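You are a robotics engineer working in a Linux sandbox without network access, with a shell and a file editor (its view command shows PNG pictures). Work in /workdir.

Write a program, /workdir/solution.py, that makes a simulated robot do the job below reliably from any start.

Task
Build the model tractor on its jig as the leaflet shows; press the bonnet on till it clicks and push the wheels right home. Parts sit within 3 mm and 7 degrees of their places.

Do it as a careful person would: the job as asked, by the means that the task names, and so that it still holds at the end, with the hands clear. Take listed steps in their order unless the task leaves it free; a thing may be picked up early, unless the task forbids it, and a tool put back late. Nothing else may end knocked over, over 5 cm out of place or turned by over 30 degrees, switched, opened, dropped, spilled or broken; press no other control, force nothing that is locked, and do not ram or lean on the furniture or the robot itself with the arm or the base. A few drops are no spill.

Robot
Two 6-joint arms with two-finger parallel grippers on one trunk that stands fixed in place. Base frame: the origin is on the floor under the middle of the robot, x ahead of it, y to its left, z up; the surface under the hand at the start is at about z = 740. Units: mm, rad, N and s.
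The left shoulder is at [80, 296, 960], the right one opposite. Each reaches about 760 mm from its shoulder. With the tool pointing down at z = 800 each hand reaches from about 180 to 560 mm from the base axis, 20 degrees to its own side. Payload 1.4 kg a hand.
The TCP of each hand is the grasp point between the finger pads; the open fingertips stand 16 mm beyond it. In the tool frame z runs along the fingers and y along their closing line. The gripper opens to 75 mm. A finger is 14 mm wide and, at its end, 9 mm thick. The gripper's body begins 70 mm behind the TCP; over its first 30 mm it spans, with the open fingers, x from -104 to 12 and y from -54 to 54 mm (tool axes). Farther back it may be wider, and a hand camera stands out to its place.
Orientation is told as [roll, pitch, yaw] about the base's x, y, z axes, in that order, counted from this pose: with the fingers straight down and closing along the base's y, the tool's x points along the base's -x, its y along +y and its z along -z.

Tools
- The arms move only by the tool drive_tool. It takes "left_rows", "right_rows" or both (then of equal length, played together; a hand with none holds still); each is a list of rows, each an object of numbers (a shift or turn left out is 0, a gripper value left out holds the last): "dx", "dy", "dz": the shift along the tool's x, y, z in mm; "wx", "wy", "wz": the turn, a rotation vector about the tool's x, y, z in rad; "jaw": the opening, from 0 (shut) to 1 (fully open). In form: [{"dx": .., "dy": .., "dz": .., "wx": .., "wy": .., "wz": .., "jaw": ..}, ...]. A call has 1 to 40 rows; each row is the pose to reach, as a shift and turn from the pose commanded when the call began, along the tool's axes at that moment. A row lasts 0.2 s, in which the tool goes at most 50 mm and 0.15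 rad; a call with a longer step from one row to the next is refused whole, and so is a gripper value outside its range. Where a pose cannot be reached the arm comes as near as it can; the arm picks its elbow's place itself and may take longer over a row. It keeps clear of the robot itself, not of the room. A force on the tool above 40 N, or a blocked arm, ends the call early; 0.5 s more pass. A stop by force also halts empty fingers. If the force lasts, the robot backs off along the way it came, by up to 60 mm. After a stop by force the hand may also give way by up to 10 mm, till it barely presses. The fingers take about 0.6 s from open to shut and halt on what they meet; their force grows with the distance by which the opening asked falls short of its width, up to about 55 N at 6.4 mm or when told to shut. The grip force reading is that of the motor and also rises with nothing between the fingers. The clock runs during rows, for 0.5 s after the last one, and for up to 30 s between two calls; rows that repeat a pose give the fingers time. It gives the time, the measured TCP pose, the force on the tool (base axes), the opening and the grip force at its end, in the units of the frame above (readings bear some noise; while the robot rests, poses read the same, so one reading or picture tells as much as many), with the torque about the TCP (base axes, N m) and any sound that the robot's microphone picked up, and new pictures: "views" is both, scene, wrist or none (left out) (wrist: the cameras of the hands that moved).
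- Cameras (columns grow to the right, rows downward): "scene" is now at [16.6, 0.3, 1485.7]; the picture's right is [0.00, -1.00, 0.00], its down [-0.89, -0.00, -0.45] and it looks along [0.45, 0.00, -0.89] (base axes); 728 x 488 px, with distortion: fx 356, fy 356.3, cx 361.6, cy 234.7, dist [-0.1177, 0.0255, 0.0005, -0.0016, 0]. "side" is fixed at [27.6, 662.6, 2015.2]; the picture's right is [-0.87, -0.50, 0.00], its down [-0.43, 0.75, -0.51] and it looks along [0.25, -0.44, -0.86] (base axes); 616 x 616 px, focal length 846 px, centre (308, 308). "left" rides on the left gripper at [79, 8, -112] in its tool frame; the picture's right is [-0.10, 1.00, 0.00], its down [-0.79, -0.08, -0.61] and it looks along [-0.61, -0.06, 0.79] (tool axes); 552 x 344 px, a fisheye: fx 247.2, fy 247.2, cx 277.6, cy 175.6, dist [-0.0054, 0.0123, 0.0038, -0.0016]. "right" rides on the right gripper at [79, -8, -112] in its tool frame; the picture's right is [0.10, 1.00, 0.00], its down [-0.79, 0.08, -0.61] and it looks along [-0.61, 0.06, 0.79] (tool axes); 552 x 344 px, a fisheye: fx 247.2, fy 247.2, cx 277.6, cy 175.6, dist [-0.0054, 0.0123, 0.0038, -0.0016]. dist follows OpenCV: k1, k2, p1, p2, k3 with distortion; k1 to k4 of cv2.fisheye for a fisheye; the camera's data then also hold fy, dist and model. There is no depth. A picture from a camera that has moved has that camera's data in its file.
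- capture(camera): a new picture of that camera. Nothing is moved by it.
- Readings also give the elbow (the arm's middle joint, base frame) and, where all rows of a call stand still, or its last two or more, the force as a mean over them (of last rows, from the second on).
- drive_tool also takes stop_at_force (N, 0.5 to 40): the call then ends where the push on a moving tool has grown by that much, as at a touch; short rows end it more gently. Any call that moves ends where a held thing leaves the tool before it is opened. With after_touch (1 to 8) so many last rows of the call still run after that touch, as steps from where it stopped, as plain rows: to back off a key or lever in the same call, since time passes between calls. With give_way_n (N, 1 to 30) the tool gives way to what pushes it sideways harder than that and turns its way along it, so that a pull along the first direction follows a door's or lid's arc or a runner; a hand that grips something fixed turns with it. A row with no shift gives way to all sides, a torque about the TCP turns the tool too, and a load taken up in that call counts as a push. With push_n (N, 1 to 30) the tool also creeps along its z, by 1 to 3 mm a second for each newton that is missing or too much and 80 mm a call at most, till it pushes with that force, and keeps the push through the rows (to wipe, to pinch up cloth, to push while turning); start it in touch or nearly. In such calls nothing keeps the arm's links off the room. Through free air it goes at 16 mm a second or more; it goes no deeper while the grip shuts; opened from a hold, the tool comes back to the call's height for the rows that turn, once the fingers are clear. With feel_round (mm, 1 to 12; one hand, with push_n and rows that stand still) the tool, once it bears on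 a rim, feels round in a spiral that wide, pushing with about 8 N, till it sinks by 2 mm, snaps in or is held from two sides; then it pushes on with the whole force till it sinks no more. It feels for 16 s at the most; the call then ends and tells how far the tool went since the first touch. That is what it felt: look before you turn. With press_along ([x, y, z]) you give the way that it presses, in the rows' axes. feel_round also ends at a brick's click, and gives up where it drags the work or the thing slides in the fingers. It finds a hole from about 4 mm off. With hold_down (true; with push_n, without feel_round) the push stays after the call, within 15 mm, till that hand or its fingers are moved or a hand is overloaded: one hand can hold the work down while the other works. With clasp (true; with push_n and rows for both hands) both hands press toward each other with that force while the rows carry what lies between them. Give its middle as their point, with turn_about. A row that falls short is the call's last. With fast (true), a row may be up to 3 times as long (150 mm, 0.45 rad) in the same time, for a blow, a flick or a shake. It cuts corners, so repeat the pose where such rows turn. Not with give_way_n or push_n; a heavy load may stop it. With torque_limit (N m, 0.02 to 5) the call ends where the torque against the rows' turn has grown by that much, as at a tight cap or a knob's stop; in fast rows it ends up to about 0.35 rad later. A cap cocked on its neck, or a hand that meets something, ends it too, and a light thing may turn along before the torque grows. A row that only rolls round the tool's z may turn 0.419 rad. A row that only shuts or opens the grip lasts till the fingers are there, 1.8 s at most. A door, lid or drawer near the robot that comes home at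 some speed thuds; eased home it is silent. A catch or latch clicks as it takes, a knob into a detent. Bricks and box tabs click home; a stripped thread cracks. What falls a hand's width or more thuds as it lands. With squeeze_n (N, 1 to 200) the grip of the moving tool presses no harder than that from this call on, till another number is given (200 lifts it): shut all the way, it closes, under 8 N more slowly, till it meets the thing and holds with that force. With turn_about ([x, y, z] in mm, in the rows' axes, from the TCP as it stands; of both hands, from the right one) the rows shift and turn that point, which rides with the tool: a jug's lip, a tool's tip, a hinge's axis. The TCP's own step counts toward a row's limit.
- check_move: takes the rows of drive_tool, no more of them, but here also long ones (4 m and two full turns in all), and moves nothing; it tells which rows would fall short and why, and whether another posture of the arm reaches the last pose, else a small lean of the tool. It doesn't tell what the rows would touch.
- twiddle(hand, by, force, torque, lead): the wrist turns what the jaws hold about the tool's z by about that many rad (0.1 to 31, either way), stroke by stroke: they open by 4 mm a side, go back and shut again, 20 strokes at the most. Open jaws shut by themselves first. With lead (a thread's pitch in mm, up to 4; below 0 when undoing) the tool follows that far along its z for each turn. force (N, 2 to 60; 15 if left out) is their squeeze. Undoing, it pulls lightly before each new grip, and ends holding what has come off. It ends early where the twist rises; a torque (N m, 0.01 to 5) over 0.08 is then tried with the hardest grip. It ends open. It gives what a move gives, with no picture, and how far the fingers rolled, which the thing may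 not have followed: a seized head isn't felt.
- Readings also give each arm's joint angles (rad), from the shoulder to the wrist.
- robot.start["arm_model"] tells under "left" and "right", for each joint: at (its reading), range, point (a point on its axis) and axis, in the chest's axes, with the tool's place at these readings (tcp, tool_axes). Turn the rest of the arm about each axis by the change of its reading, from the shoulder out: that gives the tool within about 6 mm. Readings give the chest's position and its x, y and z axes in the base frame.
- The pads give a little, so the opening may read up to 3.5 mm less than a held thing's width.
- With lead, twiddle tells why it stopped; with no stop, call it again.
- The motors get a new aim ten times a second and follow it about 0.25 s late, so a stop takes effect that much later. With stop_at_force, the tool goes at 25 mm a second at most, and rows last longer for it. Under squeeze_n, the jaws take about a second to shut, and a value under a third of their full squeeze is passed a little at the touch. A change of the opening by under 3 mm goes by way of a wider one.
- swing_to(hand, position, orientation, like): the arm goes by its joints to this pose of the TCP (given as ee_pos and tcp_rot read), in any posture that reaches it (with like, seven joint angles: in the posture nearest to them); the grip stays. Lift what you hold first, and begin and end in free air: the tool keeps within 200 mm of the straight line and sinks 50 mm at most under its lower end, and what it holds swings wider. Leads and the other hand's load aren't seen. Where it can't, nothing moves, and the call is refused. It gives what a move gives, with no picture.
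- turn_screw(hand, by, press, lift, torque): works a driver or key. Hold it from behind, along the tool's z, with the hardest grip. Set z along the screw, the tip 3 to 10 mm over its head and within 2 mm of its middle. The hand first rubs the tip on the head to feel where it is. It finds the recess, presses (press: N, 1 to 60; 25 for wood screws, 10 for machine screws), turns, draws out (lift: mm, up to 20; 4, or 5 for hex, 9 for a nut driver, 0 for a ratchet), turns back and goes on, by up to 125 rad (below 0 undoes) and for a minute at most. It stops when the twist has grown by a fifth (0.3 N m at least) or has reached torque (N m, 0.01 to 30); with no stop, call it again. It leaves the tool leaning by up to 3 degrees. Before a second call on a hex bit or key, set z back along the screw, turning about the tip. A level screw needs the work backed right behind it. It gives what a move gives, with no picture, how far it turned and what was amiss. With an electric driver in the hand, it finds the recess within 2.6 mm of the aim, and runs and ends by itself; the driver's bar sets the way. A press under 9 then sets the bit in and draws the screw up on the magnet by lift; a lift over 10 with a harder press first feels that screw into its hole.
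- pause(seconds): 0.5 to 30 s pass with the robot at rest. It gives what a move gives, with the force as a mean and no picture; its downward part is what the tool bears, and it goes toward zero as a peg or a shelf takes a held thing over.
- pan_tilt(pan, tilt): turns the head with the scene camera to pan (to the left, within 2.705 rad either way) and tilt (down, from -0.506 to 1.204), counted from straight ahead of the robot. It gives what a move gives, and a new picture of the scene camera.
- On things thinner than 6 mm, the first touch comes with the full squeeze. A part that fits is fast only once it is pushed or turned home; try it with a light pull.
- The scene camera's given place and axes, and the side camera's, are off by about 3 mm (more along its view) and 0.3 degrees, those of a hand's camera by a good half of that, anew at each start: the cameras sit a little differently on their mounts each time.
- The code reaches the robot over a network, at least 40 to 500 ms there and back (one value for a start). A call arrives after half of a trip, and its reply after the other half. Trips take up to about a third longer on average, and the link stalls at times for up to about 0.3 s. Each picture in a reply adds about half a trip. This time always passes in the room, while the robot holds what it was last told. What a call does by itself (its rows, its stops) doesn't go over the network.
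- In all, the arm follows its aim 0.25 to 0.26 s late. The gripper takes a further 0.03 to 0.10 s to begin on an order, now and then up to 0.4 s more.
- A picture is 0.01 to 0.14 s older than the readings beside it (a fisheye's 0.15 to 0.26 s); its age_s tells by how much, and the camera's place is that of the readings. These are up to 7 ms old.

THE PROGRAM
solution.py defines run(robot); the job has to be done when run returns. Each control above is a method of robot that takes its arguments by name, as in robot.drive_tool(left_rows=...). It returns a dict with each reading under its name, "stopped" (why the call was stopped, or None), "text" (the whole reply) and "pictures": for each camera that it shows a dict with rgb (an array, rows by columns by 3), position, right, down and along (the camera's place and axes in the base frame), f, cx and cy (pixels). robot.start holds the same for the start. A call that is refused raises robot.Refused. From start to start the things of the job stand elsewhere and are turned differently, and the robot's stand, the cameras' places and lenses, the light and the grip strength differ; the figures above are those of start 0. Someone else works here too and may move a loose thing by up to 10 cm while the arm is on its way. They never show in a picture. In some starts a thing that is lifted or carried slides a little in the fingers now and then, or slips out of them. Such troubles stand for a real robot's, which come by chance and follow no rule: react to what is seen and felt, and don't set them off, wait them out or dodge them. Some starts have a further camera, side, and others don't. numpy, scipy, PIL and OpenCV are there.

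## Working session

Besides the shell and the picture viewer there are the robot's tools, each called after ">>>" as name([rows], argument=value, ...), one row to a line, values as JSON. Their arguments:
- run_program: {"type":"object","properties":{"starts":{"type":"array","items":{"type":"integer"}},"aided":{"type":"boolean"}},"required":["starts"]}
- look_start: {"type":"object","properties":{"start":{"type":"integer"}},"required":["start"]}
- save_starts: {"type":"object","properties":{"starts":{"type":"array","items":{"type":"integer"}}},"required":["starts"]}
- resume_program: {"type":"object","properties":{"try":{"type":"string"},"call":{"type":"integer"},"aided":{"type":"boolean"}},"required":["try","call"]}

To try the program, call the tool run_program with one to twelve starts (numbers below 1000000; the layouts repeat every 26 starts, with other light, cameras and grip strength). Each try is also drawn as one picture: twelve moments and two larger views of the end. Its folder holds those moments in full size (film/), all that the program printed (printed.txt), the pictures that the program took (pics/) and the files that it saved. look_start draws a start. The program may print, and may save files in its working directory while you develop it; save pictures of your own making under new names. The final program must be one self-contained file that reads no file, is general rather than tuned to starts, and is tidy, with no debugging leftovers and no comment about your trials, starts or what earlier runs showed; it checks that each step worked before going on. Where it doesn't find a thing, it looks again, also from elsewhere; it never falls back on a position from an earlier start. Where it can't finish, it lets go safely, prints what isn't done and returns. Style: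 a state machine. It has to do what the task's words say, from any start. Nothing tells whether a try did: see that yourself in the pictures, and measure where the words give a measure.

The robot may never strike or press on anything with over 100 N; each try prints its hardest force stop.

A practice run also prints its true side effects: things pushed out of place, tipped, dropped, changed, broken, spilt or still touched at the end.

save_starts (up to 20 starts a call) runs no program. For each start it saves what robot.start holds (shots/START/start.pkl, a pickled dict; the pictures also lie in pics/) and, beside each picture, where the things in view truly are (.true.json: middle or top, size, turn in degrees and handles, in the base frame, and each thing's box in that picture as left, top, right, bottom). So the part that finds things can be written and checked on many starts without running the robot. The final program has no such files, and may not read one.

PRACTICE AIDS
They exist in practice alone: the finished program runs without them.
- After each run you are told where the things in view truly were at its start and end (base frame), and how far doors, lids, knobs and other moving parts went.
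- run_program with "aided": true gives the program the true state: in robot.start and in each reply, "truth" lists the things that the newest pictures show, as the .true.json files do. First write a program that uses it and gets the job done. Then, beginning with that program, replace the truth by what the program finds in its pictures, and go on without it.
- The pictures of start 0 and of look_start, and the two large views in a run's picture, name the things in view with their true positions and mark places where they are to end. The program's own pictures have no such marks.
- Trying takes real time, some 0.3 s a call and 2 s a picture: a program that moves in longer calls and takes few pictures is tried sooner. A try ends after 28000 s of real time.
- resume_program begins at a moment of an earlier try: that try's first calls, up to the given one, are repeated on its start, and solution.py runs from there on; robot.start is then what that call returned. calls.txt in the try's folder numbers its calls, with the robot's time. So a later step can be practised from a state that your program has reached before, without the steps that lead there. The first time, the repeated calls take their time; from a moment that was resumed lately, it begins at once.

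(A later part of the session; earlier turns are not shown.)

View /workdir/v/m0.png

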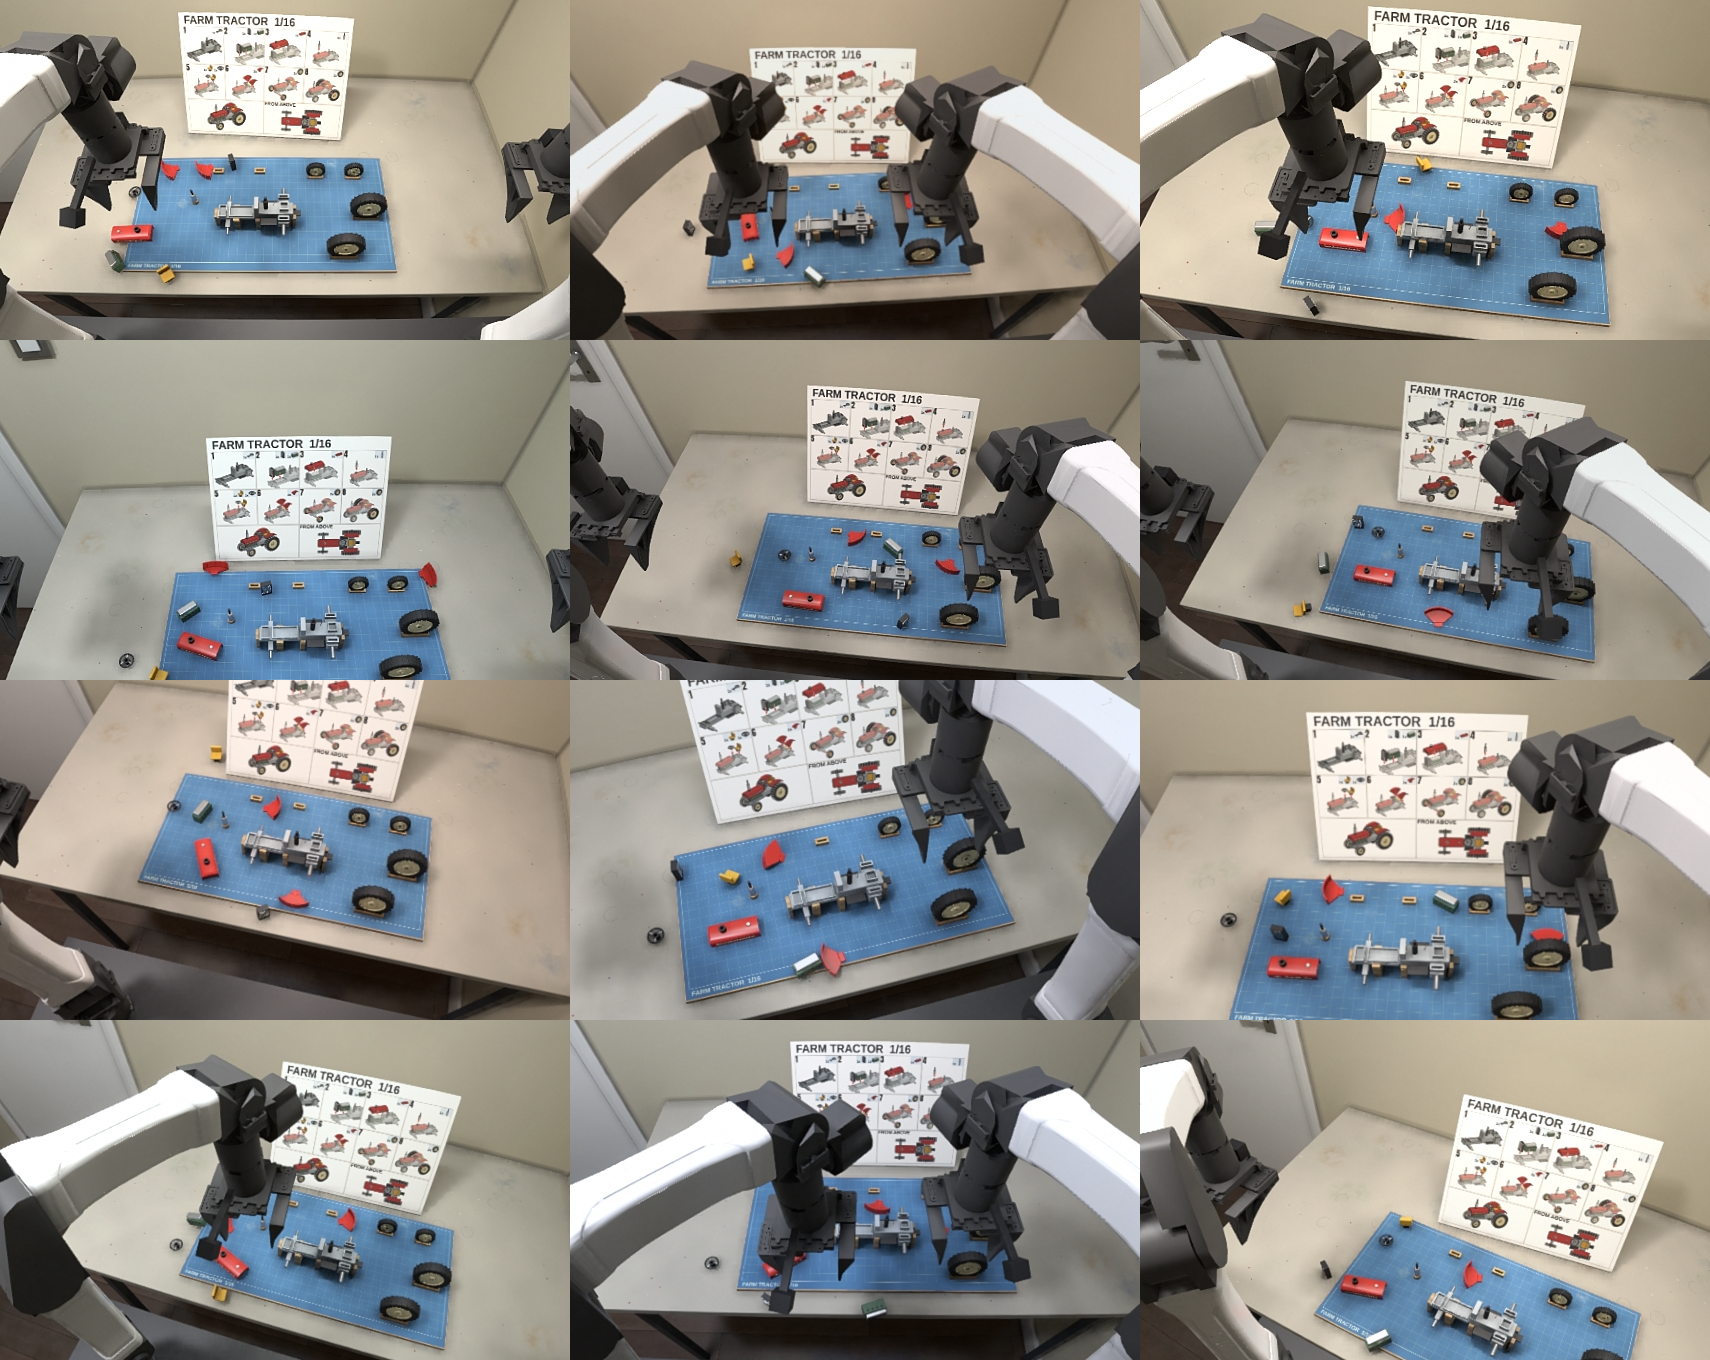

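View /workdir/v/a.png

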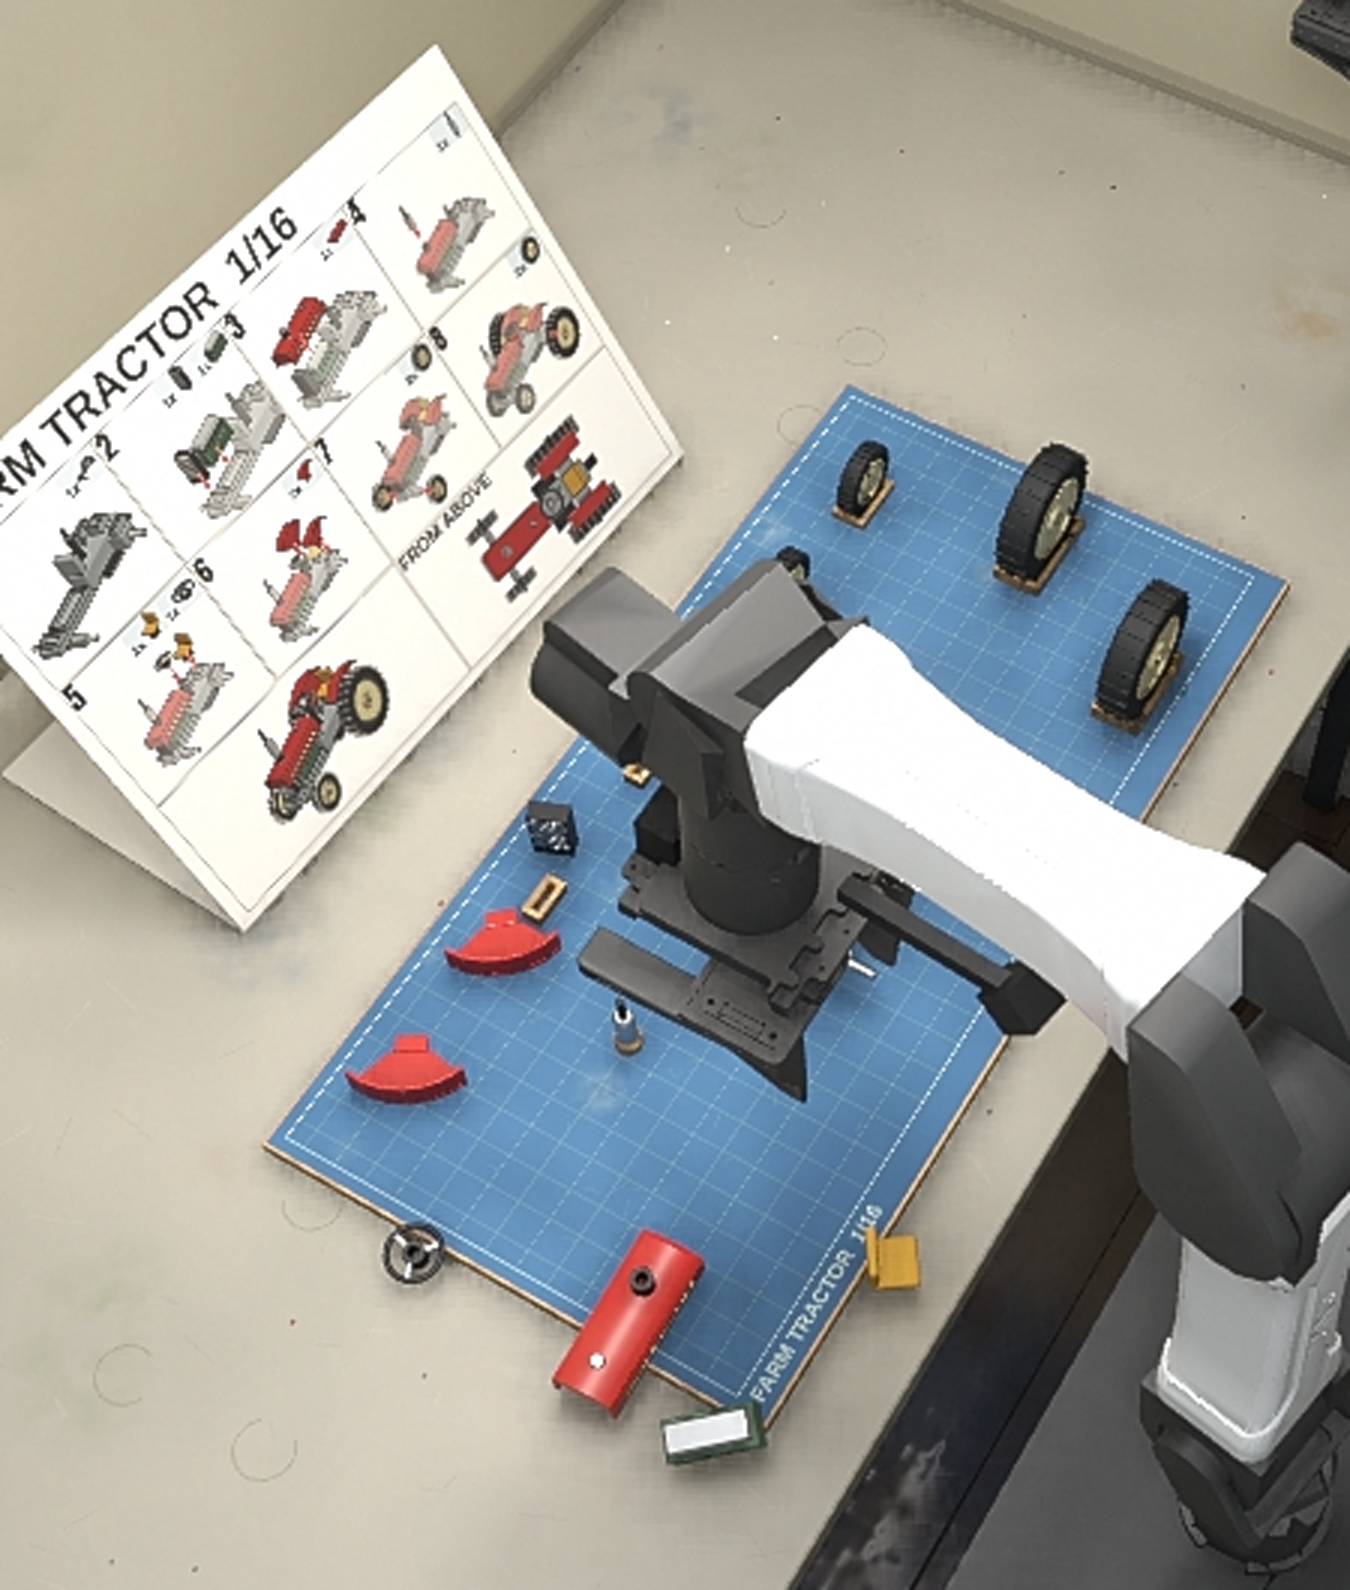

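View /workdir/v/b.png

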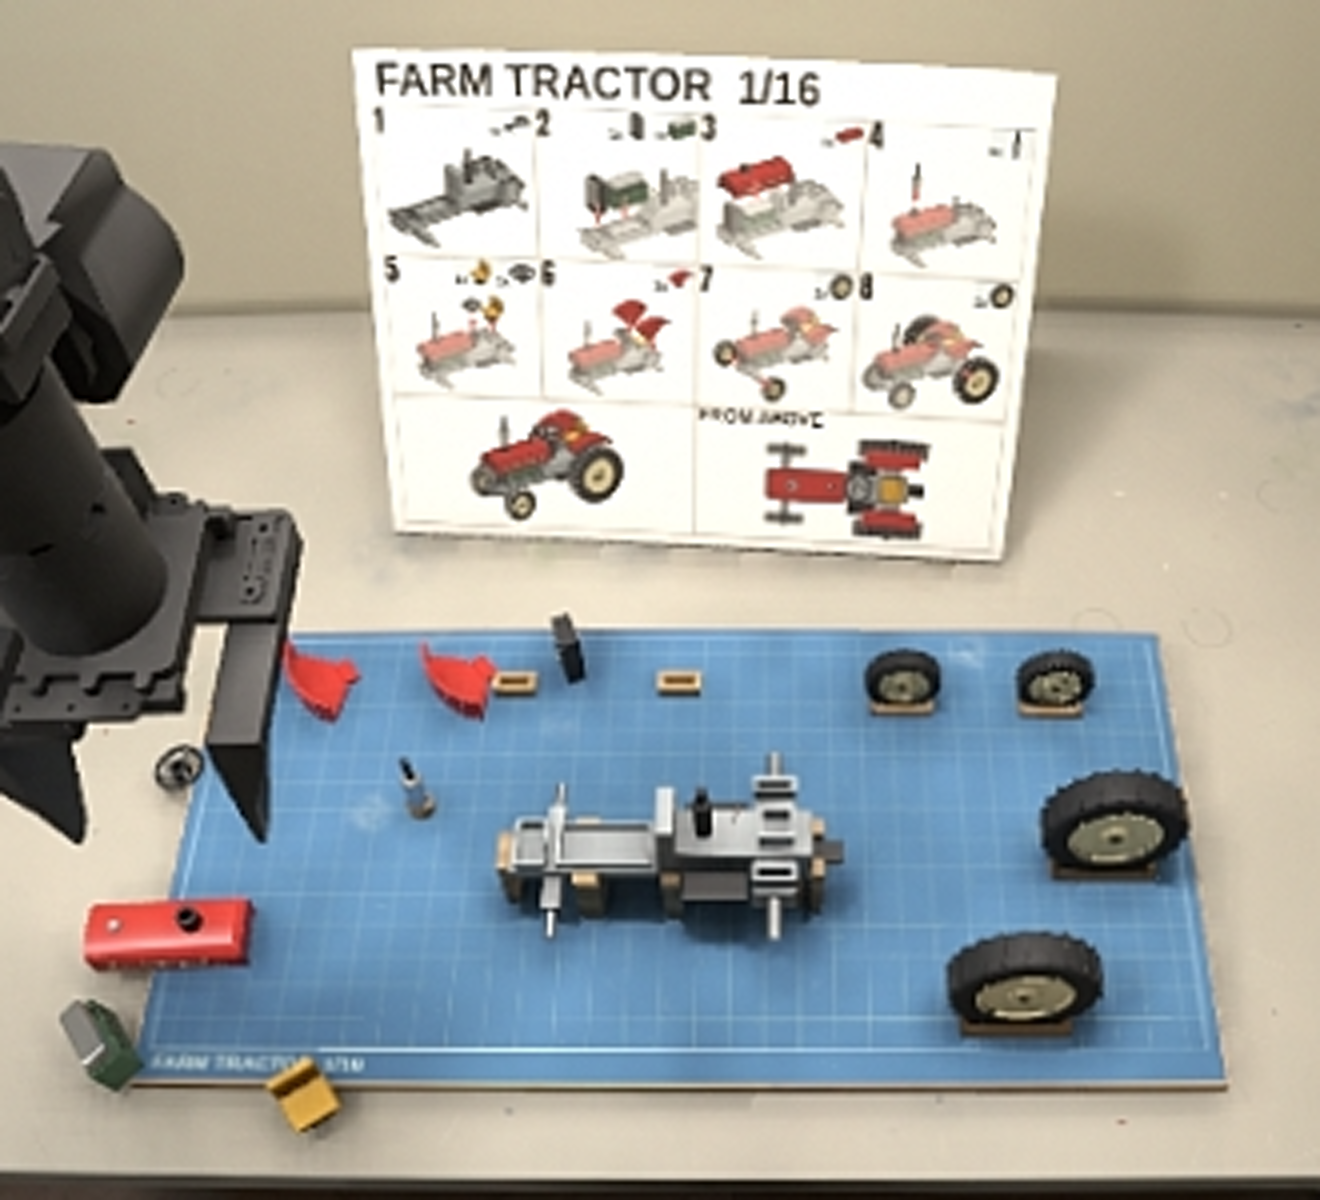

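```bash
cd /workdir; python3 - <<'E'
import json,glob,os,pickle
import numpy as np
for s in range(27):
    th={}
    for f in glob.glob(f'shots/{s}/pics/*.true.json'):
        for t in json.load(open(f))['things']:
            th[(t['name'],tuple(t['centre']))]=t
    d=pickle.load(open(f'shots/{s}/start.pkl','rb'))
    ex=[t for t in th.values() if t['name']=='exhaust stack']
    ch=[t for t in th.values() if t['name']=='tractor chassis']
    print('S',s,'ch',[(c['centre'],c['yaw']) for c in ch],'ex',[(c['centre'],c['yaw']) for c in ex],d['head pan, tilt'],d['chest position'],d['left_ee_pos'],d['right_ee_pos'],len(th))
    o=''
    for n in ['engine block','radiator','bonnet','steering wheel','tractor seat','mudguard']:
        for t in th.values():
            if t['name']==n: o+=f" {n[:3] if n[0]!='t' else 'seat'}{[int(x) for x in t['centre']]}y{int(t['yaw'])}"+(f"T{t['tilt']}" if t['tilt'] else '')
    print('    ',o)
E
```

```text
S 0 ch [([420.0, 50.0, 816.0], -90.0)] ex [([475.0, 210.0, 776.0], -90.0)] [0.003, 1.107] [0.1, 0.2, 960.1] [311.8, 243.6, 1009.6] [292.5, -417.4, 1005.5] 14
      eng[315, 376, 761]y39T17 rad[581, 125, 770]y112 bon[384, 347, 766]y93 ste[506, 369, 747]y-12T7 seat[282, 250, 759]y35 mud[570, 284, 759]y-148T90 mud[570, 193, 759]y-140T90
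S 1 ch [([470.0, 0.0, 816.0], -90.0)] ex [([525.0, 160.0, 776.0], -90.0)] [-0.061, 1.026] [-0.1, 0.1, 960.0] [307.6, 128.8, 1010.7] [300.0, -147.6, 1009.5] 14
      eng[353, 58, 765]y46 rad[503, 373, 760]y-98 bon[508, 221, 766]y12 ste[545, 309, 756]y-3 seat[392, 210, 769]y-74 mud[415, 128, 759]y-13T90 mud[553, -178, 759]y138T90
S 2 ch [([420.0, 0.0, 816.0], -90.0)] ex [([475.0, 160.0, 776.0], -90.0)] [0.133, 1.049] [0.1, 0.0, 959.8] [290.5, 166.2, 1009.8] [279.2, -442.2, 1006.5] 14
      eng[414, 368, 755]y98 rad[262, 236, 760]y-45 bon[405, 206, 766]y-90 ste[435, 293, 756]y88 seat[604, 73, 769]y125 mud[466, 116, 759]y3T90 mud[484, -221, 759]y-98T90
S 3 ch [] ex [([425.0, 110.0, 776.0], -90.0)] [-0.016, 0.956] [-0.1, 0.1, 959.9] [268.6, 455.0, 1006.3] [260.2, -470.9, 1008.7] 12
      eng[444, 208, 765]y-52 rad[499, 31, 770]y-165 bon[360, 174, 766]y-109 ste[330, 334, 746]y123 seat[288, 248, 769]y74 mud[569, 159, 758]y90T120 mud[541, -367, 757]y3T115
S 4 ch [([420.0, 0.0, 816.0], -90.0)] ex [([475.0, 160.0, 776.0], -90.0)] [0.105, 1.051] [0.1, -0.1, 959.8] [280.4, 436.6, 1006.7] [280.3, -181.3, 1010.0] 14
      eng[520, -40, 765]y-131 rad[323, -71, 770]y50 bon[355, 159, 766]y88 ste[474, 229, 756]y91 seat[448, 350, 759]y-49 mud[552, 60, 759]y-42T90 mud[490, -180, 759]y-115T90
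S 5 ch [([420.0, 0.0, 816.0], -90.0)] ex [([475.0, 160.0, 776.0], -90.0)] [0.197, 1.056] [-0.1, 0.1, 959.9] [256.3, 475.3, 1009.0] [265.3, -70.8, 1010.2] 14
      eng[418, 339, 755]y23 rad[541, 284, 770]y-174 bon[405, 206, 766]y-90 ste[528, 230, 756]y-47 seat[294, 347, 753]y118T69 mud[615, -201, 760]y43T104 mud[331, 41, 759]y98T90
S 6 ch [] ex [([525.0, 260.0, 776.0], -90.0)] [0.222, 1.147] [0.2, -0.1, 960.1] [224.7, 507.1, 1007.7] [293.6, -414.1, 1008.9] 12
      eng[544, 321, 765]y164 rad[328, 121, 760]y39 bon[424, 273, 766]y28 ste[549, 394, 756]y-180 seat[730, 347, 759]y9 mud[595, 167, 759]y6T90 mud[376, 66, 759]y-90T90
S 7 ch [([420.0, -100.0, 816.0], -90.0)] ex [([475.0, 60.0, 776.0], -90.0)] [-0.25, 1.089] [0.0, 0.1, 959.9] [295.7, 405.2, 1007.0] [320.0, -230.1, 1010.1] 14
      eng[305, -10, 765]y-74 rad[559, 198, 770]y89 bon[405, 106, 766]y-90 ste[438, 254, 746]y173 seat[518, 96, 769]y144 mud[553, 7, 757]y-25T56 mud[308, -58, 759]y-174T90
S 8 ch [([370.0, 50.0, 816.0], -90.0)] ex [([425.0, 210.0, 776.0], -90.0)] [0.045, 1.012] [0.1, -0.2, 960.1] [254.9, 469.9, 1006.5] [299.7, -142.2, 1010.4] 14
      eng[511, -18, 765]y61 rad[420, 295, 770]y170 bon[355, 256, 766]y-90 ste[455, 415, 746]y43 seat[502, 307, 769]y-119 mud[532, 211, 759]y-177T90 mud[441, -213, 755]y-91T60
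S 9 ch [([420.0, 50.0, 816.0], -90.0)] ex [([475.0, 210.0, 776.0], -90.0)] [0.298, 1.059] [0.0, -0.1, 960.0] [289.5, 168.9, 1012.4] [292.3, -412.5, 1007.0] 14
      eng[445, 376, 761]y87T16 rad[540, 344, 770]y43 bon[355, 253, 766]y-114 ste[366, 399, 746]y-40 seat[273, 244, 759]y97 mud[449, 299, 759]y164T90 mud[554, 15, 759]y20T90
S 10 ch [([470.0, -50.0, 816.0], -90.0)] ex [([525.0, 110.0, 776.0], -90.0)] [0.017, 1.061] [0.1, -0.0, 960.1] [261.7, 71.0, 1010.6] [288.7, -163.3, 1010.3] 14
      eng[302, -41, 751]y-71T90 rad[315, 181, 760]y-32 bon[410, 158, 766]y-55 ste[410, 327, 746]y25 seat[494, 182, 769]y-108 mud[568, -54, 759]y-103T90 mud[504, -200, 759]y166T90
S 11 ch [] ex [([425.0, 260.0, 776.0], -90.0)] [0.485, 0.956] [0.1, -0.0, 960.0] [215.0, 507.0, 1009.6] [295.9, -404.6, 1009.3] 12
      eng[253, 255, 765]y-34 rad[342, 443, 760]y-31 bon[345, 346, 766]y-74 ste[474, 367, 756]y-38 seat[539, 350, 769]y-156 mud[479, 151, 759]y-164T90 mud[230, 103, 756]y-108T109
S 12 ch [] ex [([475.0, 160.0, 776.0], -90.0)] [0.374, 1.183] [0.1, -0.2, 960.1] [251.8, 479.9, 1006.4] [275.4, -444.7, 1007.6] 12
      eng[496, 246, 765]y114 rad[392, 350, 752]y17T90 bon[414, 229, 766]y34 ste[452, 379, 746]y19 seat[609, 233, 769]y81 mud[311, 249, 759]y92T90 mud[497, -135, 759]y-167T90
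S 13 ch [([470.0, 0.0, 816.0], -90.0)] ex [([525.0, 160.0, 776.0], -90.0)] [-0.157, 0.88] [0.1, -0.1, 960.0] [261.6, 468.1, 1006.8] [305.2, -134.1, 1010.8] 14
      eng[479, 328, 761]y59T15 rad[349, 183, 770]y176 bon[472, 157, 766]y107 ste[573, 176, 756]y20 seat[565, 119, 769]y150 mud[348, 7, 759]y113T90 mud[563, 323, 757]y-78T87
S 14 ch [([420.0, 0.0, 816.0], -90.0)] ex [([475.0, 160.0, 776.0], -90.0)] [0.028, 1.068] [-0.0, -0.0, 960.1] [305.7, 136.3, 1010.7] [271.9, -451.7, 1006.9] 14
      eng[504, 332, 761]y127T13 rad[408, 248, 770]y177 bon[394, 165, 766]y25 ste[530, 246, 756]y-151 seat[393, 335, 759]y-148 mud[531, 169, 759]y12T90 mud[307, 95, 759]y120T90
S 15 ch [] ex [([525.0, 210.0, 776.0], -90.0)] [-0.017, 1.091] [-0.0, -0.0, 960.0] [234.7, 493.4, 1007.5] [288.2, -427.5, 1005.6] 12
      eng[328, 305, 755]y91 rad[522, 346, 770]y-35 bon[455, 256, 766]y-90 ste[476, 368, 747]y164T7 seat[571, 290, 769]y-178 mud[593, 102, 759]y88T90 mud[526, -91, 759]y42T90
S 16 ch [([470.0, 0.0, 816.0], -90.0)] ex [([525.0, 160.0, 776.0], -90.0)] [-0.021, 1.045] [0.0, -0.1, 960.0] [253.0, 98.9, 1010.4] [304.1, -133.2, 1010.6] 14
      eng[314, 93, 751]y93T90 rad[401, 291, 770]y135 bon[455, 206, 766]y-90 ste[512, 298, 756]y-128 seat[432, 363, 759]y109 mud[500, -149, 759]y165T90 mud[353, -8, 759]y0T90
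S 17 ch [([470.0, 100.0, 816.0], -90.0)] ex [([525.0, 260.0, 776.0], -90.0)] [0.475, 0.857] [-0.2, 0.1, 959.9] [297.6, 155.5, 1010.3] [283.2, -425.1, 1006.6] 14
      eng[354, 124, 765]y-1 rad[388, 287, 770]y-73 bon[455, 306, 766]y-90 ste[548, 420, 747]y-176T6 seat[373, 404, 769]y86 mud[631, 139, 759]y176T90 mud[542, -184, 759]y-143T90
S 18 ch [] ex [([575.0, 210.0, 776.0], -90.0)] [0.154, 0.991] [-0.0, 0.0, 960.0] [254.2, 476.8, 1006.6] [272.5, -447.1, 1007.2] 12
      eng[396, 139, 765]y112 rad[381, 222, 760]y138 bon[505, 256, 766]y-90 ste[565, 327, 756]y83 seat[489, 351, 769]y-26 mud[683, 255, 759]y-73T90 mud[408, 32, 759]y122T90
S 19 ch [([420.0, -50.0, 816.0], -90.0)] ex [([475.0, 110.0, 776.0], -90.0)] [-0.113, 1.077] [0.1, 0.1, 959.9] [261.3, 82.3, 1010.9] [242.4, -483.8, 1008.2] 14
      eng[299, 189, 765]y159 rad[333, 20, 770]y-16 bon[405, 156, 766]y-90 ste[513, 190, 756]y12 seat[266, -11, 759]y146 mud[499, -222, 759]y-155T90 mud[539, 3, 759]y-166T90
S 20 ch [([370.0, 100.0, 816.0], -90.0)] ex [([425.0, 260.0, 776.0], -90.0)] [0.176, 1.152] [-0.2, -0.0, 959.8] [296.7, 152.2, 1010.7] [287.2, -424.6, 1008.5] 15
      eng[209, 17, 751]y-77T90 rad[455, 476, 760]y40 bon[347, 367, 766]y-81 ste[512, 439, 746]y-112 seat[263, 301, 769]y98 mud[571, -68, 758]y95T116 mud[449, -54, 759]y-20T90
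S 21 ch [([370.0, 0.0, 816.0], -90.0)] ex [([425.0, 160.0, 776.0], -90.0)] [-0.01, 1.201] [0.1, 0.2, 960.0] [262.7, 466.4, 1006.9] [261.5, -84.0, 1009.8] 14
      eng[462, 203, 765]y-102 rad[561, 271, 770]y-141 bon[340, 178, 766]y17 ste[392, 285, 756]y-90 seat[552, 89, 769]y-74 mud[238, 296, 757]y-91T115 mud[490, 25, 759]y-43T90
S 22 ch [] ex [([475.0, 210.0, 776.0], -90.0)] [0.066, 1.114] [0.1, 0.1, 960.1] [225.8, 494.6, 1008.0] [291.3, -420.6, 1007.6] 12
      eng[288, 408, 755]y-135 rad[534, 80, 770]y-131 bon[405, 256, 766]y-90 ste[479, 282, 756]y101 seat[408, 350, 769]y-132 mud[516, 392, 749]y-176T90 mud[595, 69, 759]y-67T90
S 23 ch [] ex [([475.0, 60.0, 776.0], -90.0)] [-0.38, 1.171] [0.0, -0.0, 959.9] [287.2, 422.0, 1002.5] [232.1, -496.7, 1006.9] 12
      eng[552, 129, 765]y-104 rad[487, 156, 770]y110 bon[405, 106, 766]y-90 ste[436, 231, 746]y25 seat[331, 195, 769]y25 mud[619, 22, 752]y-53T73 mud[556, -174, 759]y37T90
S 24 ch [([470.0, -50.0, 816.0], -90.0)] ex [([525.0, 110.0, 776.0], -90.0)] [-0.126, 1.037] [-0.1, 0.1, 959.9] [262.0, 69.8, 1011.1] [295.6, -152.6, 1010.1] 14
      eng[316, 138, 755]y88 rad[350, 53, 770]y147 bon[455, 156, 766]y-90 ste[575, 257, 756]y-10 seat[320, 242, 753]y177T69 mud[566, -82, 759]y-123T90 mud[330, -123, 756]y-22T94
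S 25 ch [] ex [([575.0, 210.0, 776.0], -90.0)] [-0.185, 1.134] [0.2, 0.0, 960.0] [248.3, 482.3, 1006.2] [277.3, -441.8, 1007.3] 12
      eng[403, 199, 765]y-173 rad[599, 342, 770]y125 bon[505, 256, 766]y-90 ste[548, 337, 756]y-15 seat[697, 204, 769]y178 mud[409, 18, 759]y-169T90 mud[522, 174, 759]y-11T90
S 26 ch [([420.0, 50.0, 816.0], -90.0)] ex [([475.0, 210.0, 776.0], -90.0)] [0.188, 1.038] [0.0, 0.1, 960.0] [302.3, 256.3, 1009.2] [268.9, -30.4, 1011.1] 14
      eng[315, 376, 761]y39T17 rad[581, 125, 770]y112 bon[384, 347, 766]y93 ste[506, 369, 747]y-12T7 seat[282, 250, 759]y35 mud[570, 284, 759]y-148T90 mud[570, 193, 759]y-140T90
```

```bash
cd /workdir; cat > solution.py <<'E'
def run(robot):
    print([m for m in dir(robot) if not m.startswith('_')])
    r = robot.pause(seconds=0.5)
    print(r.keys())
    print(r['text'])
    print(robot.start.get('truth'))
E
for b in osmesa egl; do MUJOCO_GL=$b python3 -c "
import mujoco
print(mujoco.__version__)
m=mujoco.MjModel.from_xml_string('<mujoco><worldbody><geom size=\"1\"/></worldbody></mujoco>')
r=mujoco.Renderer(m);print('ok')" 2>&1 | tail -1; done; lscpu | head -20; df -h /workdir /tmp
```

```text
AttributeError: 'NoneType' object has no attribute 'glGetError'
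AttributeError: 'NoneType' object has no attribute 'eglQueryString'
Filesystem      Size  Used Avail Use% Mounted on
/dev/vda        252G  1.6G   80G   2% /
/dev/vda        252G  1.6G   80G   2% /bash: lscpu: command not found
```

```bash
cd /workdir; cat > solution.py <<'E'
import time, os
import numpy as np
from scipy.spatial.transform import Rotation as Rot
R0 = np.diag([-1., 1., -1.])
def pose(r, h):
    return np.array(r[h+'_ee_pos']), Rot.from_euler('xyz', r[h+'_tcp_rot']).as_matrix() @ R0
def rows_to(p0, Ra, p1, Rb, step=40, astep=0.13):
    d = Ra.T @ (p1 - p0); w = Rot.from_matrix(Ra.T @ Rb).as_rotvec()
    n = int(max(1, np.ceil(np.linalg.norm(d)/step), np.ceil(np.linalg.norm(w)/astep)))
    return [dict(zip(('dx','dy','dz','wx','wy','wz'), map(float, np.r_[d, w]*(i+1)/n))) for i in range(n)]
def run(robot):
    print([m for m in dir(robot) if not m.startswith('_')], os.getcwd(), os.cpu_count())
    t=time.time()
    r = robot.pause(seconds=0.5)
    print(time.time()-t, r.keys())
    print(r['text'])
    print(robot.start.get('truth'))
    def go(h, p, e, cam=True):
        nonlocal r
        p0, Ra = pose(r, h)
        rows = rows_to(p0, Ra, np.array(p, float), Rot.from_euler('xyz', e, degrees=True).as_matrix() @ R0)
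        t=time.time()
        r = robot.drive_tool(**{h+'_rows': rows + [rows[-1]]})
        t1=time.time()
        print(h, p, e, r[h+'_ee_pos'], np.degrees(r[h+'_tcp_rot']).round(1), r[h+'_force'], r['stopped'], r['t'], round(t1-t,2))
        if cam:
            c = robot.capture(camera=h); print('  cap', round(time.time()-t1,2), list(c.keys()) if p[0]==420 else '')
    go('left', [420, 50, 900], [0, 0, 0])
    print(r['text'])
    go('left', [430, 100, 880], [0, 0, 0])
    go('left', [430, 0, 885], [0, 0, 0])
    go('left', [400, 0, 900], [0, 35, 0])
    go('left', [400, 100, 870], [0, 35, 0])
    go('left', [420, 100, 880], [0, 0, -60])
    go('left', [420, 20, 890], [0, 0, -90])
    go('left', [420, 50, 900], [0, 0, 0], False)
    go('left', [590, 150, 900], [0, -30, 0])
    go('left', [590, 30, 900], [0, -30, 0])
    go('left', [500, 250, 900], [0, 0, 0], False)
    go('left', [530, 230, 830], [0, 0, 0])
    go('left', [480, 350, 800], [0, 0, 0])
    go('left', [360, 360, 810], [0, 0, 0])
    go('left', [310, 270, 810], [0, 0, 0])
    go('left', [300, 300, 950], [0, 0, 0], False)
    go('right', [360, -140, 870], [0, 0, 0])
    go('right', [540, -120, 860], [0, 0, 0])
    robot.capture(camera='scene')
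E
```

```text
(no output)
```

>>> run_program(starts=[0], aided=true)

```text
start 0: the program ran to its end; ended at 48 s after 35 calls; force stops 0; side effects: none; picture: runs/003_start0/film.png
truly, at the start (base frame, mm): engine block middle [315.0, 376.0, 761.0], turned 39.0 degrees; radiator middle [581.0, 125.0, 770.0], turned 112.0 degrees; exhaust stack middle [475.0, 210.0, 776.0], turned -90.0 degrees; steering wheel middle [506.0, 369.0, 747.0], turned -12.0 degrees; tractor seat middle [282.0, 250.0, 759.0], turned 35.0 degrees; mudguard middle [570.0, 284.0, 759.0], turned -148.0 degrees; big rear wheel middle [340.0, -140.0, 791.0], turned -90.0 degrees; small front wheel middle [555.0, -85.0, 774.0], turned -90.0 degrees; mudguard middle [570.0, 193.0, 759.0], turned -140.0 degrees; big rear wheel middle [440.0, -200.0, 791.0], turned -90.0 degrees; small front wheel middle [555.0, -180.0, 774.0], turned -90.0 degrees; bonnet middle [384.0, 347.0, 766.0], turned 93.0 degrees; tractor chassis middle [420.0, 50.0, 816.0], turned -90.0 degrees; tractor kit board middle [455.0, 50.0, 769.0], turned -90.0 degrees
truly, at the end (base frame, mm): engine block middle [315.0, 376.0, 761.0], turned 39.0 degrees; radiator middle [581.0, 125.0, 770.0], turned 112.0 degrees; exhaust stack middle [472.0, 211.0, 776.0], turned -91.0 degrees; steering wheel middle [506.0, 369.0, 747.0], turned -12.0 degrees; tractor seat middle [282.0, 250.0, 759.0], turned 35.0 degrees; mudguard middle [570.0, 284.0, 759.0], turned -148.0 degrees; big rear wheel middle [340.0, -140.0, 792.0], turned -90.0 degrees; small front wheel middle [555.0, -85.0, 774.0], turned -90.0 degrees; mudguard middle [570.0, 193.0, 759.0], turned -140.0 degrees; big rear wheel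 middle [440.0, -200.0, 792.0], turned -90.0 degrees; small front wheel middle [555.0, -180.0, 774.0], turned -90.0 degrees; bonnet middle [384.0, 347.0, 766.0], turned 93.0 degrees; tractor chassis middle [420.0, 50.0, 816.0], turned -90.0 degrees; tractor kit board middle [455.0, 50.0, 769.0], turned -90.0 degrees; tractor leaflet middle [787.0, 43.0, 873.0], turned -94.0 degrees
3.2]
right_ee_pos: [292.5, -417.4, 1005.5]
right_tcp_rot: [-0.007, 0.01, -0.007]
right_force: [-0.1, -0.5, -0.7]
right_moment: [-0.03, 0.01, 0.01]
right_gripper_width: 74.8
right_grip_force: 0.1
right_joint angles: [-0.398, 0.119, 0.0, 1.6, 1.429, 1.581, -0.389]
right_elbow: [108.5, -321.5, 1220.8]
left joints allow a turn about the tool's z of: [2.618, -1.396]
chest position: [0.1, 0.2, 960.1]
chest axes: [[1.0, 0.0, 0.0], [0.0, 1.0, 0.0], [0.0, 0.0, 1.0]]
head pan, tilt: [0.003, 1.107]
left [430, 100, 880] [0, 0, 0] [423.2, 99.1, 870.8] [1.  2.6 1.5] [7.1, -3.8, 1.0] None 6.0 1.65
  cap 2.06 
left [430, 0, 885] [0, 0, 0] [434.6, -1.3, 901.1] [-2.  -3.5 -1.4] [0.1, 0.9, 1.6] None 8.6 1.92
  cap 1.68 
left [400, 0, 900] [0, 35, 0] [433.5, -0.1, 899.2] [-1.7 -3.1 -1.4] [1.7, -0.6, 1.7] None 10.3 0.89
  cap 1.61 
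left [400, 100, 870] [0, 35, 0] [432.0, 10.9, 892.5] [-0.7 -1.  -0.4] [1.3, -0.7, 0.4] None 12.1 1.34
  cap 2.03 
left [420, 100, 880] [0, 0, -60] [410.6, 101.4, 866.9] [ -1.9   3.1 -59.2] [7.2, -5.2, 1.3] None 15.7 2.07
  cap 1.79 ['stopped', 'text', 'taken', 'truth', 'pictures']
left [420, 20, 890] [0, 0, -90] [421.2, 22.1, 905.7] [  2.   -2.2 -90.2] [-7.9, 6.6, -3.1] None 18.6 1.95
  cap 2.14 ['stopped', 'text', 'taken', 'truth', 'pictures']
left [420, 50, 900] [0, 0, 0] [417.8, 50.0, 886.6] [ 1.4  2.4 -2.2] [7.3, -5.1, 0.2] None 22.9 2.9
left [590, 150, 900] [0, -30, 0] [586.2, 152.1, 901.4] [ -0.9 -29.3   2.5] [11.3, -3.6, 1.8] None 25.1 1.48
  cap 1.91 
left [590, 30, 900] [0, -30, 0] [597.9, 43.3, 931.2] [ -2.5 -35.4  -0.2] [-2.8, 2.5, 1.4] None 27.5 1.5
  cap 1.62 
left [500, 250, 900] [0, 0, 0] [490.1, 256.5, 889.1] [3.1 2.7 2.4] [0.4, -0.1, -1.0] None 30.4 1.67
left [530, 230, 830] [0, 0, 0] [522.0, 229.8, 838.9] [-0.3  0.9 -0.3] [-7.2, 1.0, 0.1] None 32.1 1.56
  cap 1.64 
left [480, 350, 800] [0, 0, 0] [479.8, 347.3, 783.5] [-0.6  1.8  0.2] [9.7, 1.4, -2.4] None 34.5 1.9
  cap 2.05 
left [360, 360, 810] [0, 0, 0] [362.5, 359.1, 811.7] [-0.2 -0.3 -0.5] [5.7, 0.2, -1.2] None 37.0 1.64
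  cap 1.96 
left [310, 270, 810] [0, 0, 0] [310.5, 272.5, 810.2] [-0.3 -0.6 -1.6] [4.3, -0.4, -1.0] None 39.4 1.1
  cap 1.53 
left [300, 300, 950] [0, 0, 0] [299.1, 295.6, 943.8] [-0.2 -1.1  1.5] [-1.8, -1.6, -3.2] None 41.8 1.21
right [360, -140, 870] [0, 0, 0] [354.9, -143.7, 872.5] [0.2 0.9 0.7] [-4.0, -2.4, -1.9] None 44.5 1.43
  cap 1.8 
right [540, -120, 860] [0, 0, 0] [515.4, -114.1, 868.1] [ 2.1 -4.9 -1.2] [-5.5, -1.5, -0.4] None 46.8 1.13
  cap 1.54
```

```bash
cd /workdir; ls runs/003_start0 runs/003_start0/*/ | head -100; head -c 3000 runs/003_start0/printed.txt | cut -c1-400; cat runs/003_start0/calls.txt | cut -c1-200 | head -20
```

```text
runs/003_start0:
calls.txt
film
film.png
pics
printed.txt
solution.py

runs/003_start0/film/:
00_0s.png
01_6s.png
02_12s.png
03_12s.png
04_19s.png
05_25s.png
06_31s.png
07_37s.png
08_45s.png
09_45s.png
10_48s.png
11_48s.png

runs/003_start0/pics/:
000_left.json
000_left.png
000_right.json
000_right.png
000_scene.json
000_scene.png
000_side.json
000_side.png
003_left.json
003_left.png
006_left.json
006_left.png
008_left.json
008_left.png
010_left.json
010_left.png
013_left.json
013_left.png
015_left.json
015_left.png
018_left.json
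018_left.png
022_left.json
022_left.png
024_left.json
024_left.png
028_left.json
028_left.png
030_left.json
030_left.png
033_left.json
033_left.png
035_left.json
035_left.png
039_right.json
039_right.png
041_right.json
041_right.png
042_scene.json
042_scene.png
['Refused', 'start'] /workdir/runs/003_start0 2
0.9310190677642822 dict_keys(['stopped', 'text', 't', 'left_ee_pos', 'left_tcp_rot', 'left_force', 'left_mean force', 'left_moment', 'left_gripper_width', 'left_grip_force', 'left_joint angles', 'left_elbow', 'right_ee_pos', 'right_tcp_rot', 'right_force', 'right_mean force', 'right_moment', 'right_gripper_width', 'right_grip_force', 'right_joint angles', 'right_elbow', 'chest position', 'chest ax
t: 1.3
left_ee_pos: [311.9, 243.7, 1009.6]
left_tcp_rot: [-0.001, -0.005, -0.007]
left_force: [-0.8, 0.7, -0.1]
left_mean force: [-0.15, -0.01, 0.02]
left_moment: [-0.01, 0.01, 0.02]
left_gripper_width: 74.9
left_grip_force: 0.0
left_joint angles: [0.188, 0.11, 0.0, 1.592, 1.435, 1.571, 0.182]
left_elbow: [109.5, 294.1, 1221.7]
right_ee_pos: [292.6, -417.3, 1005.5]
right_tcp_rot: [-0.007, 0.01, -0.007]
right_force: [0.4, -1.2, 0.7]
right_mean force: [0.0, 0.08, -0.09]
right_moment: [0.0, -0.01, -0.02]
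right_gripper_width: 74.8
right_grip_force: 0.2
right_joint angles: [-0.398, 0.119, 0.0, 1.6, 1.429, 1.581, -0.389]
right_elbow: [108.5, -321.5, 1220.8]
chest position: [0.1, 0.2, 960.1]
chest axes: [[1.0, 0.0, 0.0], [0.0, 1.0, 0.0], [0.0, 0.0, 1.0]]
head pan, tilt: [0.003, 1.107]
[{'name': 'engine block', 'centre': [315.0, 376.0, 761.0], 'size': [48.0, 22.0, 31.0], 'yaw': 39.0, 'tilt': 17, 'foot_top_z': [740.0, 783.0]}, {'name': 'radiator', 'centre': [581.0, 125.0, 770.0], 'size': [12.0, 24.0, 40.0], 'yaw': 112.0, 'tilt': 0, 'foot_top_z': [750.0, 790.0]}, {'name': 'exhaust stack', 'centre': [475.0, 210.0, 776.0], 'size': [12.0, 12.0, 52.0], 'yaw': -90.0, 'tilt': 0, 'foot_t
1 1.3 s pause
2 3.9 s drive_tool
3 4.4 s capture
4 6.0 s drive_tool
5 6.4 s capture
6 8.6 s drive_tool
7 9.0 s capture
8 10.3 s drive_tool
9 10.6 s capture
10 12.1 s drive_tool
11 12.6 s capture
12 15.7 s drive_tool
13 16.1 s capture
14 18.6 s drive_tool
15 19.0 s capture
16 22.9 s drive_tool
17 25.1 s drive_tool
18 25.6 s capture
19 27.5 s drive_tool
20 27.9 s capture
```

View /workdir/runs/003_start0/film.png

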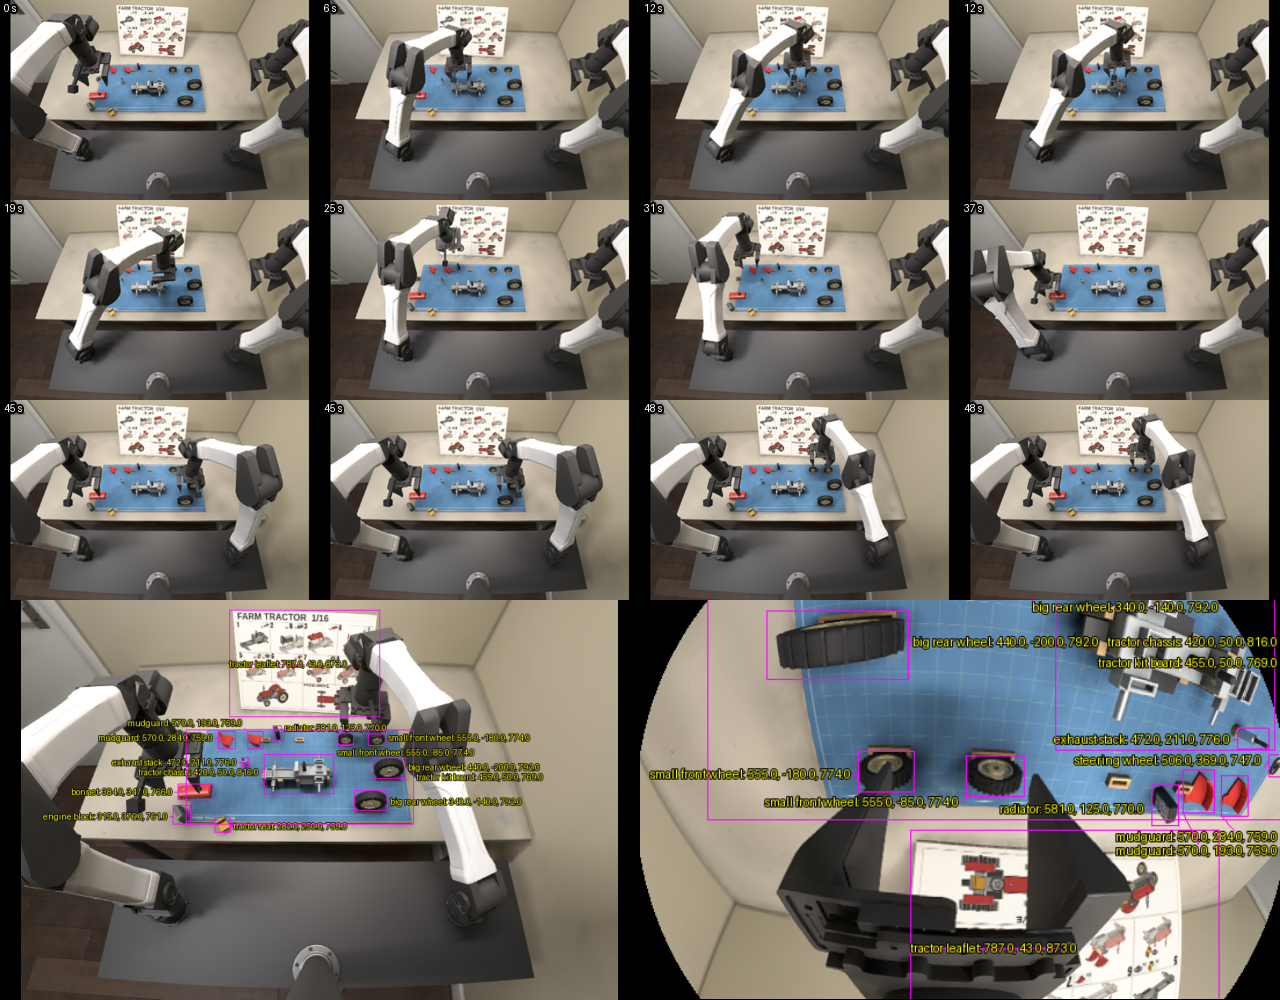

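```bash
cd /workdir; cat > mont.py <<'E'
import sys,cv2,numpy as np
def mont(files,out,cols=2,s=1.5,crop=None,rot=False):
    ims=[]
    for f in files:
        im=cv2.imread(f) if isinstance(f,str) else f
        if crop: im=im[crop[1]:crop[3],crop[0]:crop[2]]
        if rot: im=im[::-1,::-1]
        im=cv2.resize(im,None,fx=s,fy=s,interpolation=cv2.INTER_CUBIC) if s!=1 else im.copy()
        if isinstance(f,str): cv2.putText(im,f.split('/')[-1][:-4],(5,15),0,0.5,(0,255,255),1)
        ims.append(im)
    h=max(i.shape[0] for i in ims); w=max(i.shape[1] for i in ims)
    ims=[cv2.copyMakeBorder(i,0,h-i.shape[0],0,w-i.shape[1],0) for i in ims]
    while len(ims)%cols: ims.append(np.zeros_like(ims[0]))
    cv2.imwrite(out,np.vstack([np.hstack(ims[i:i+cols]) for i in range(0,len(ims),cols)]))
if __name__=='__main__':
    import glob
    d=sys.argv[1]; cols=int(sys.argv[2]); s=float(sys.argv[3])
    crop=None; a=sys.argv[4:]
    if ',' in a[0]: crop=[int(x) for x in a[0].split(',')]; a=a[1:]
    mont([sorted(glob.glob(f'{d}/pics/{x.zfill(3)}*.png'))[0] for x in a],'v/a.png',cols,s,crop)
E
python3 mont.py runs/003_start0 2 1.7 3 6 8 13 15 18
```

```text
(no output)
```

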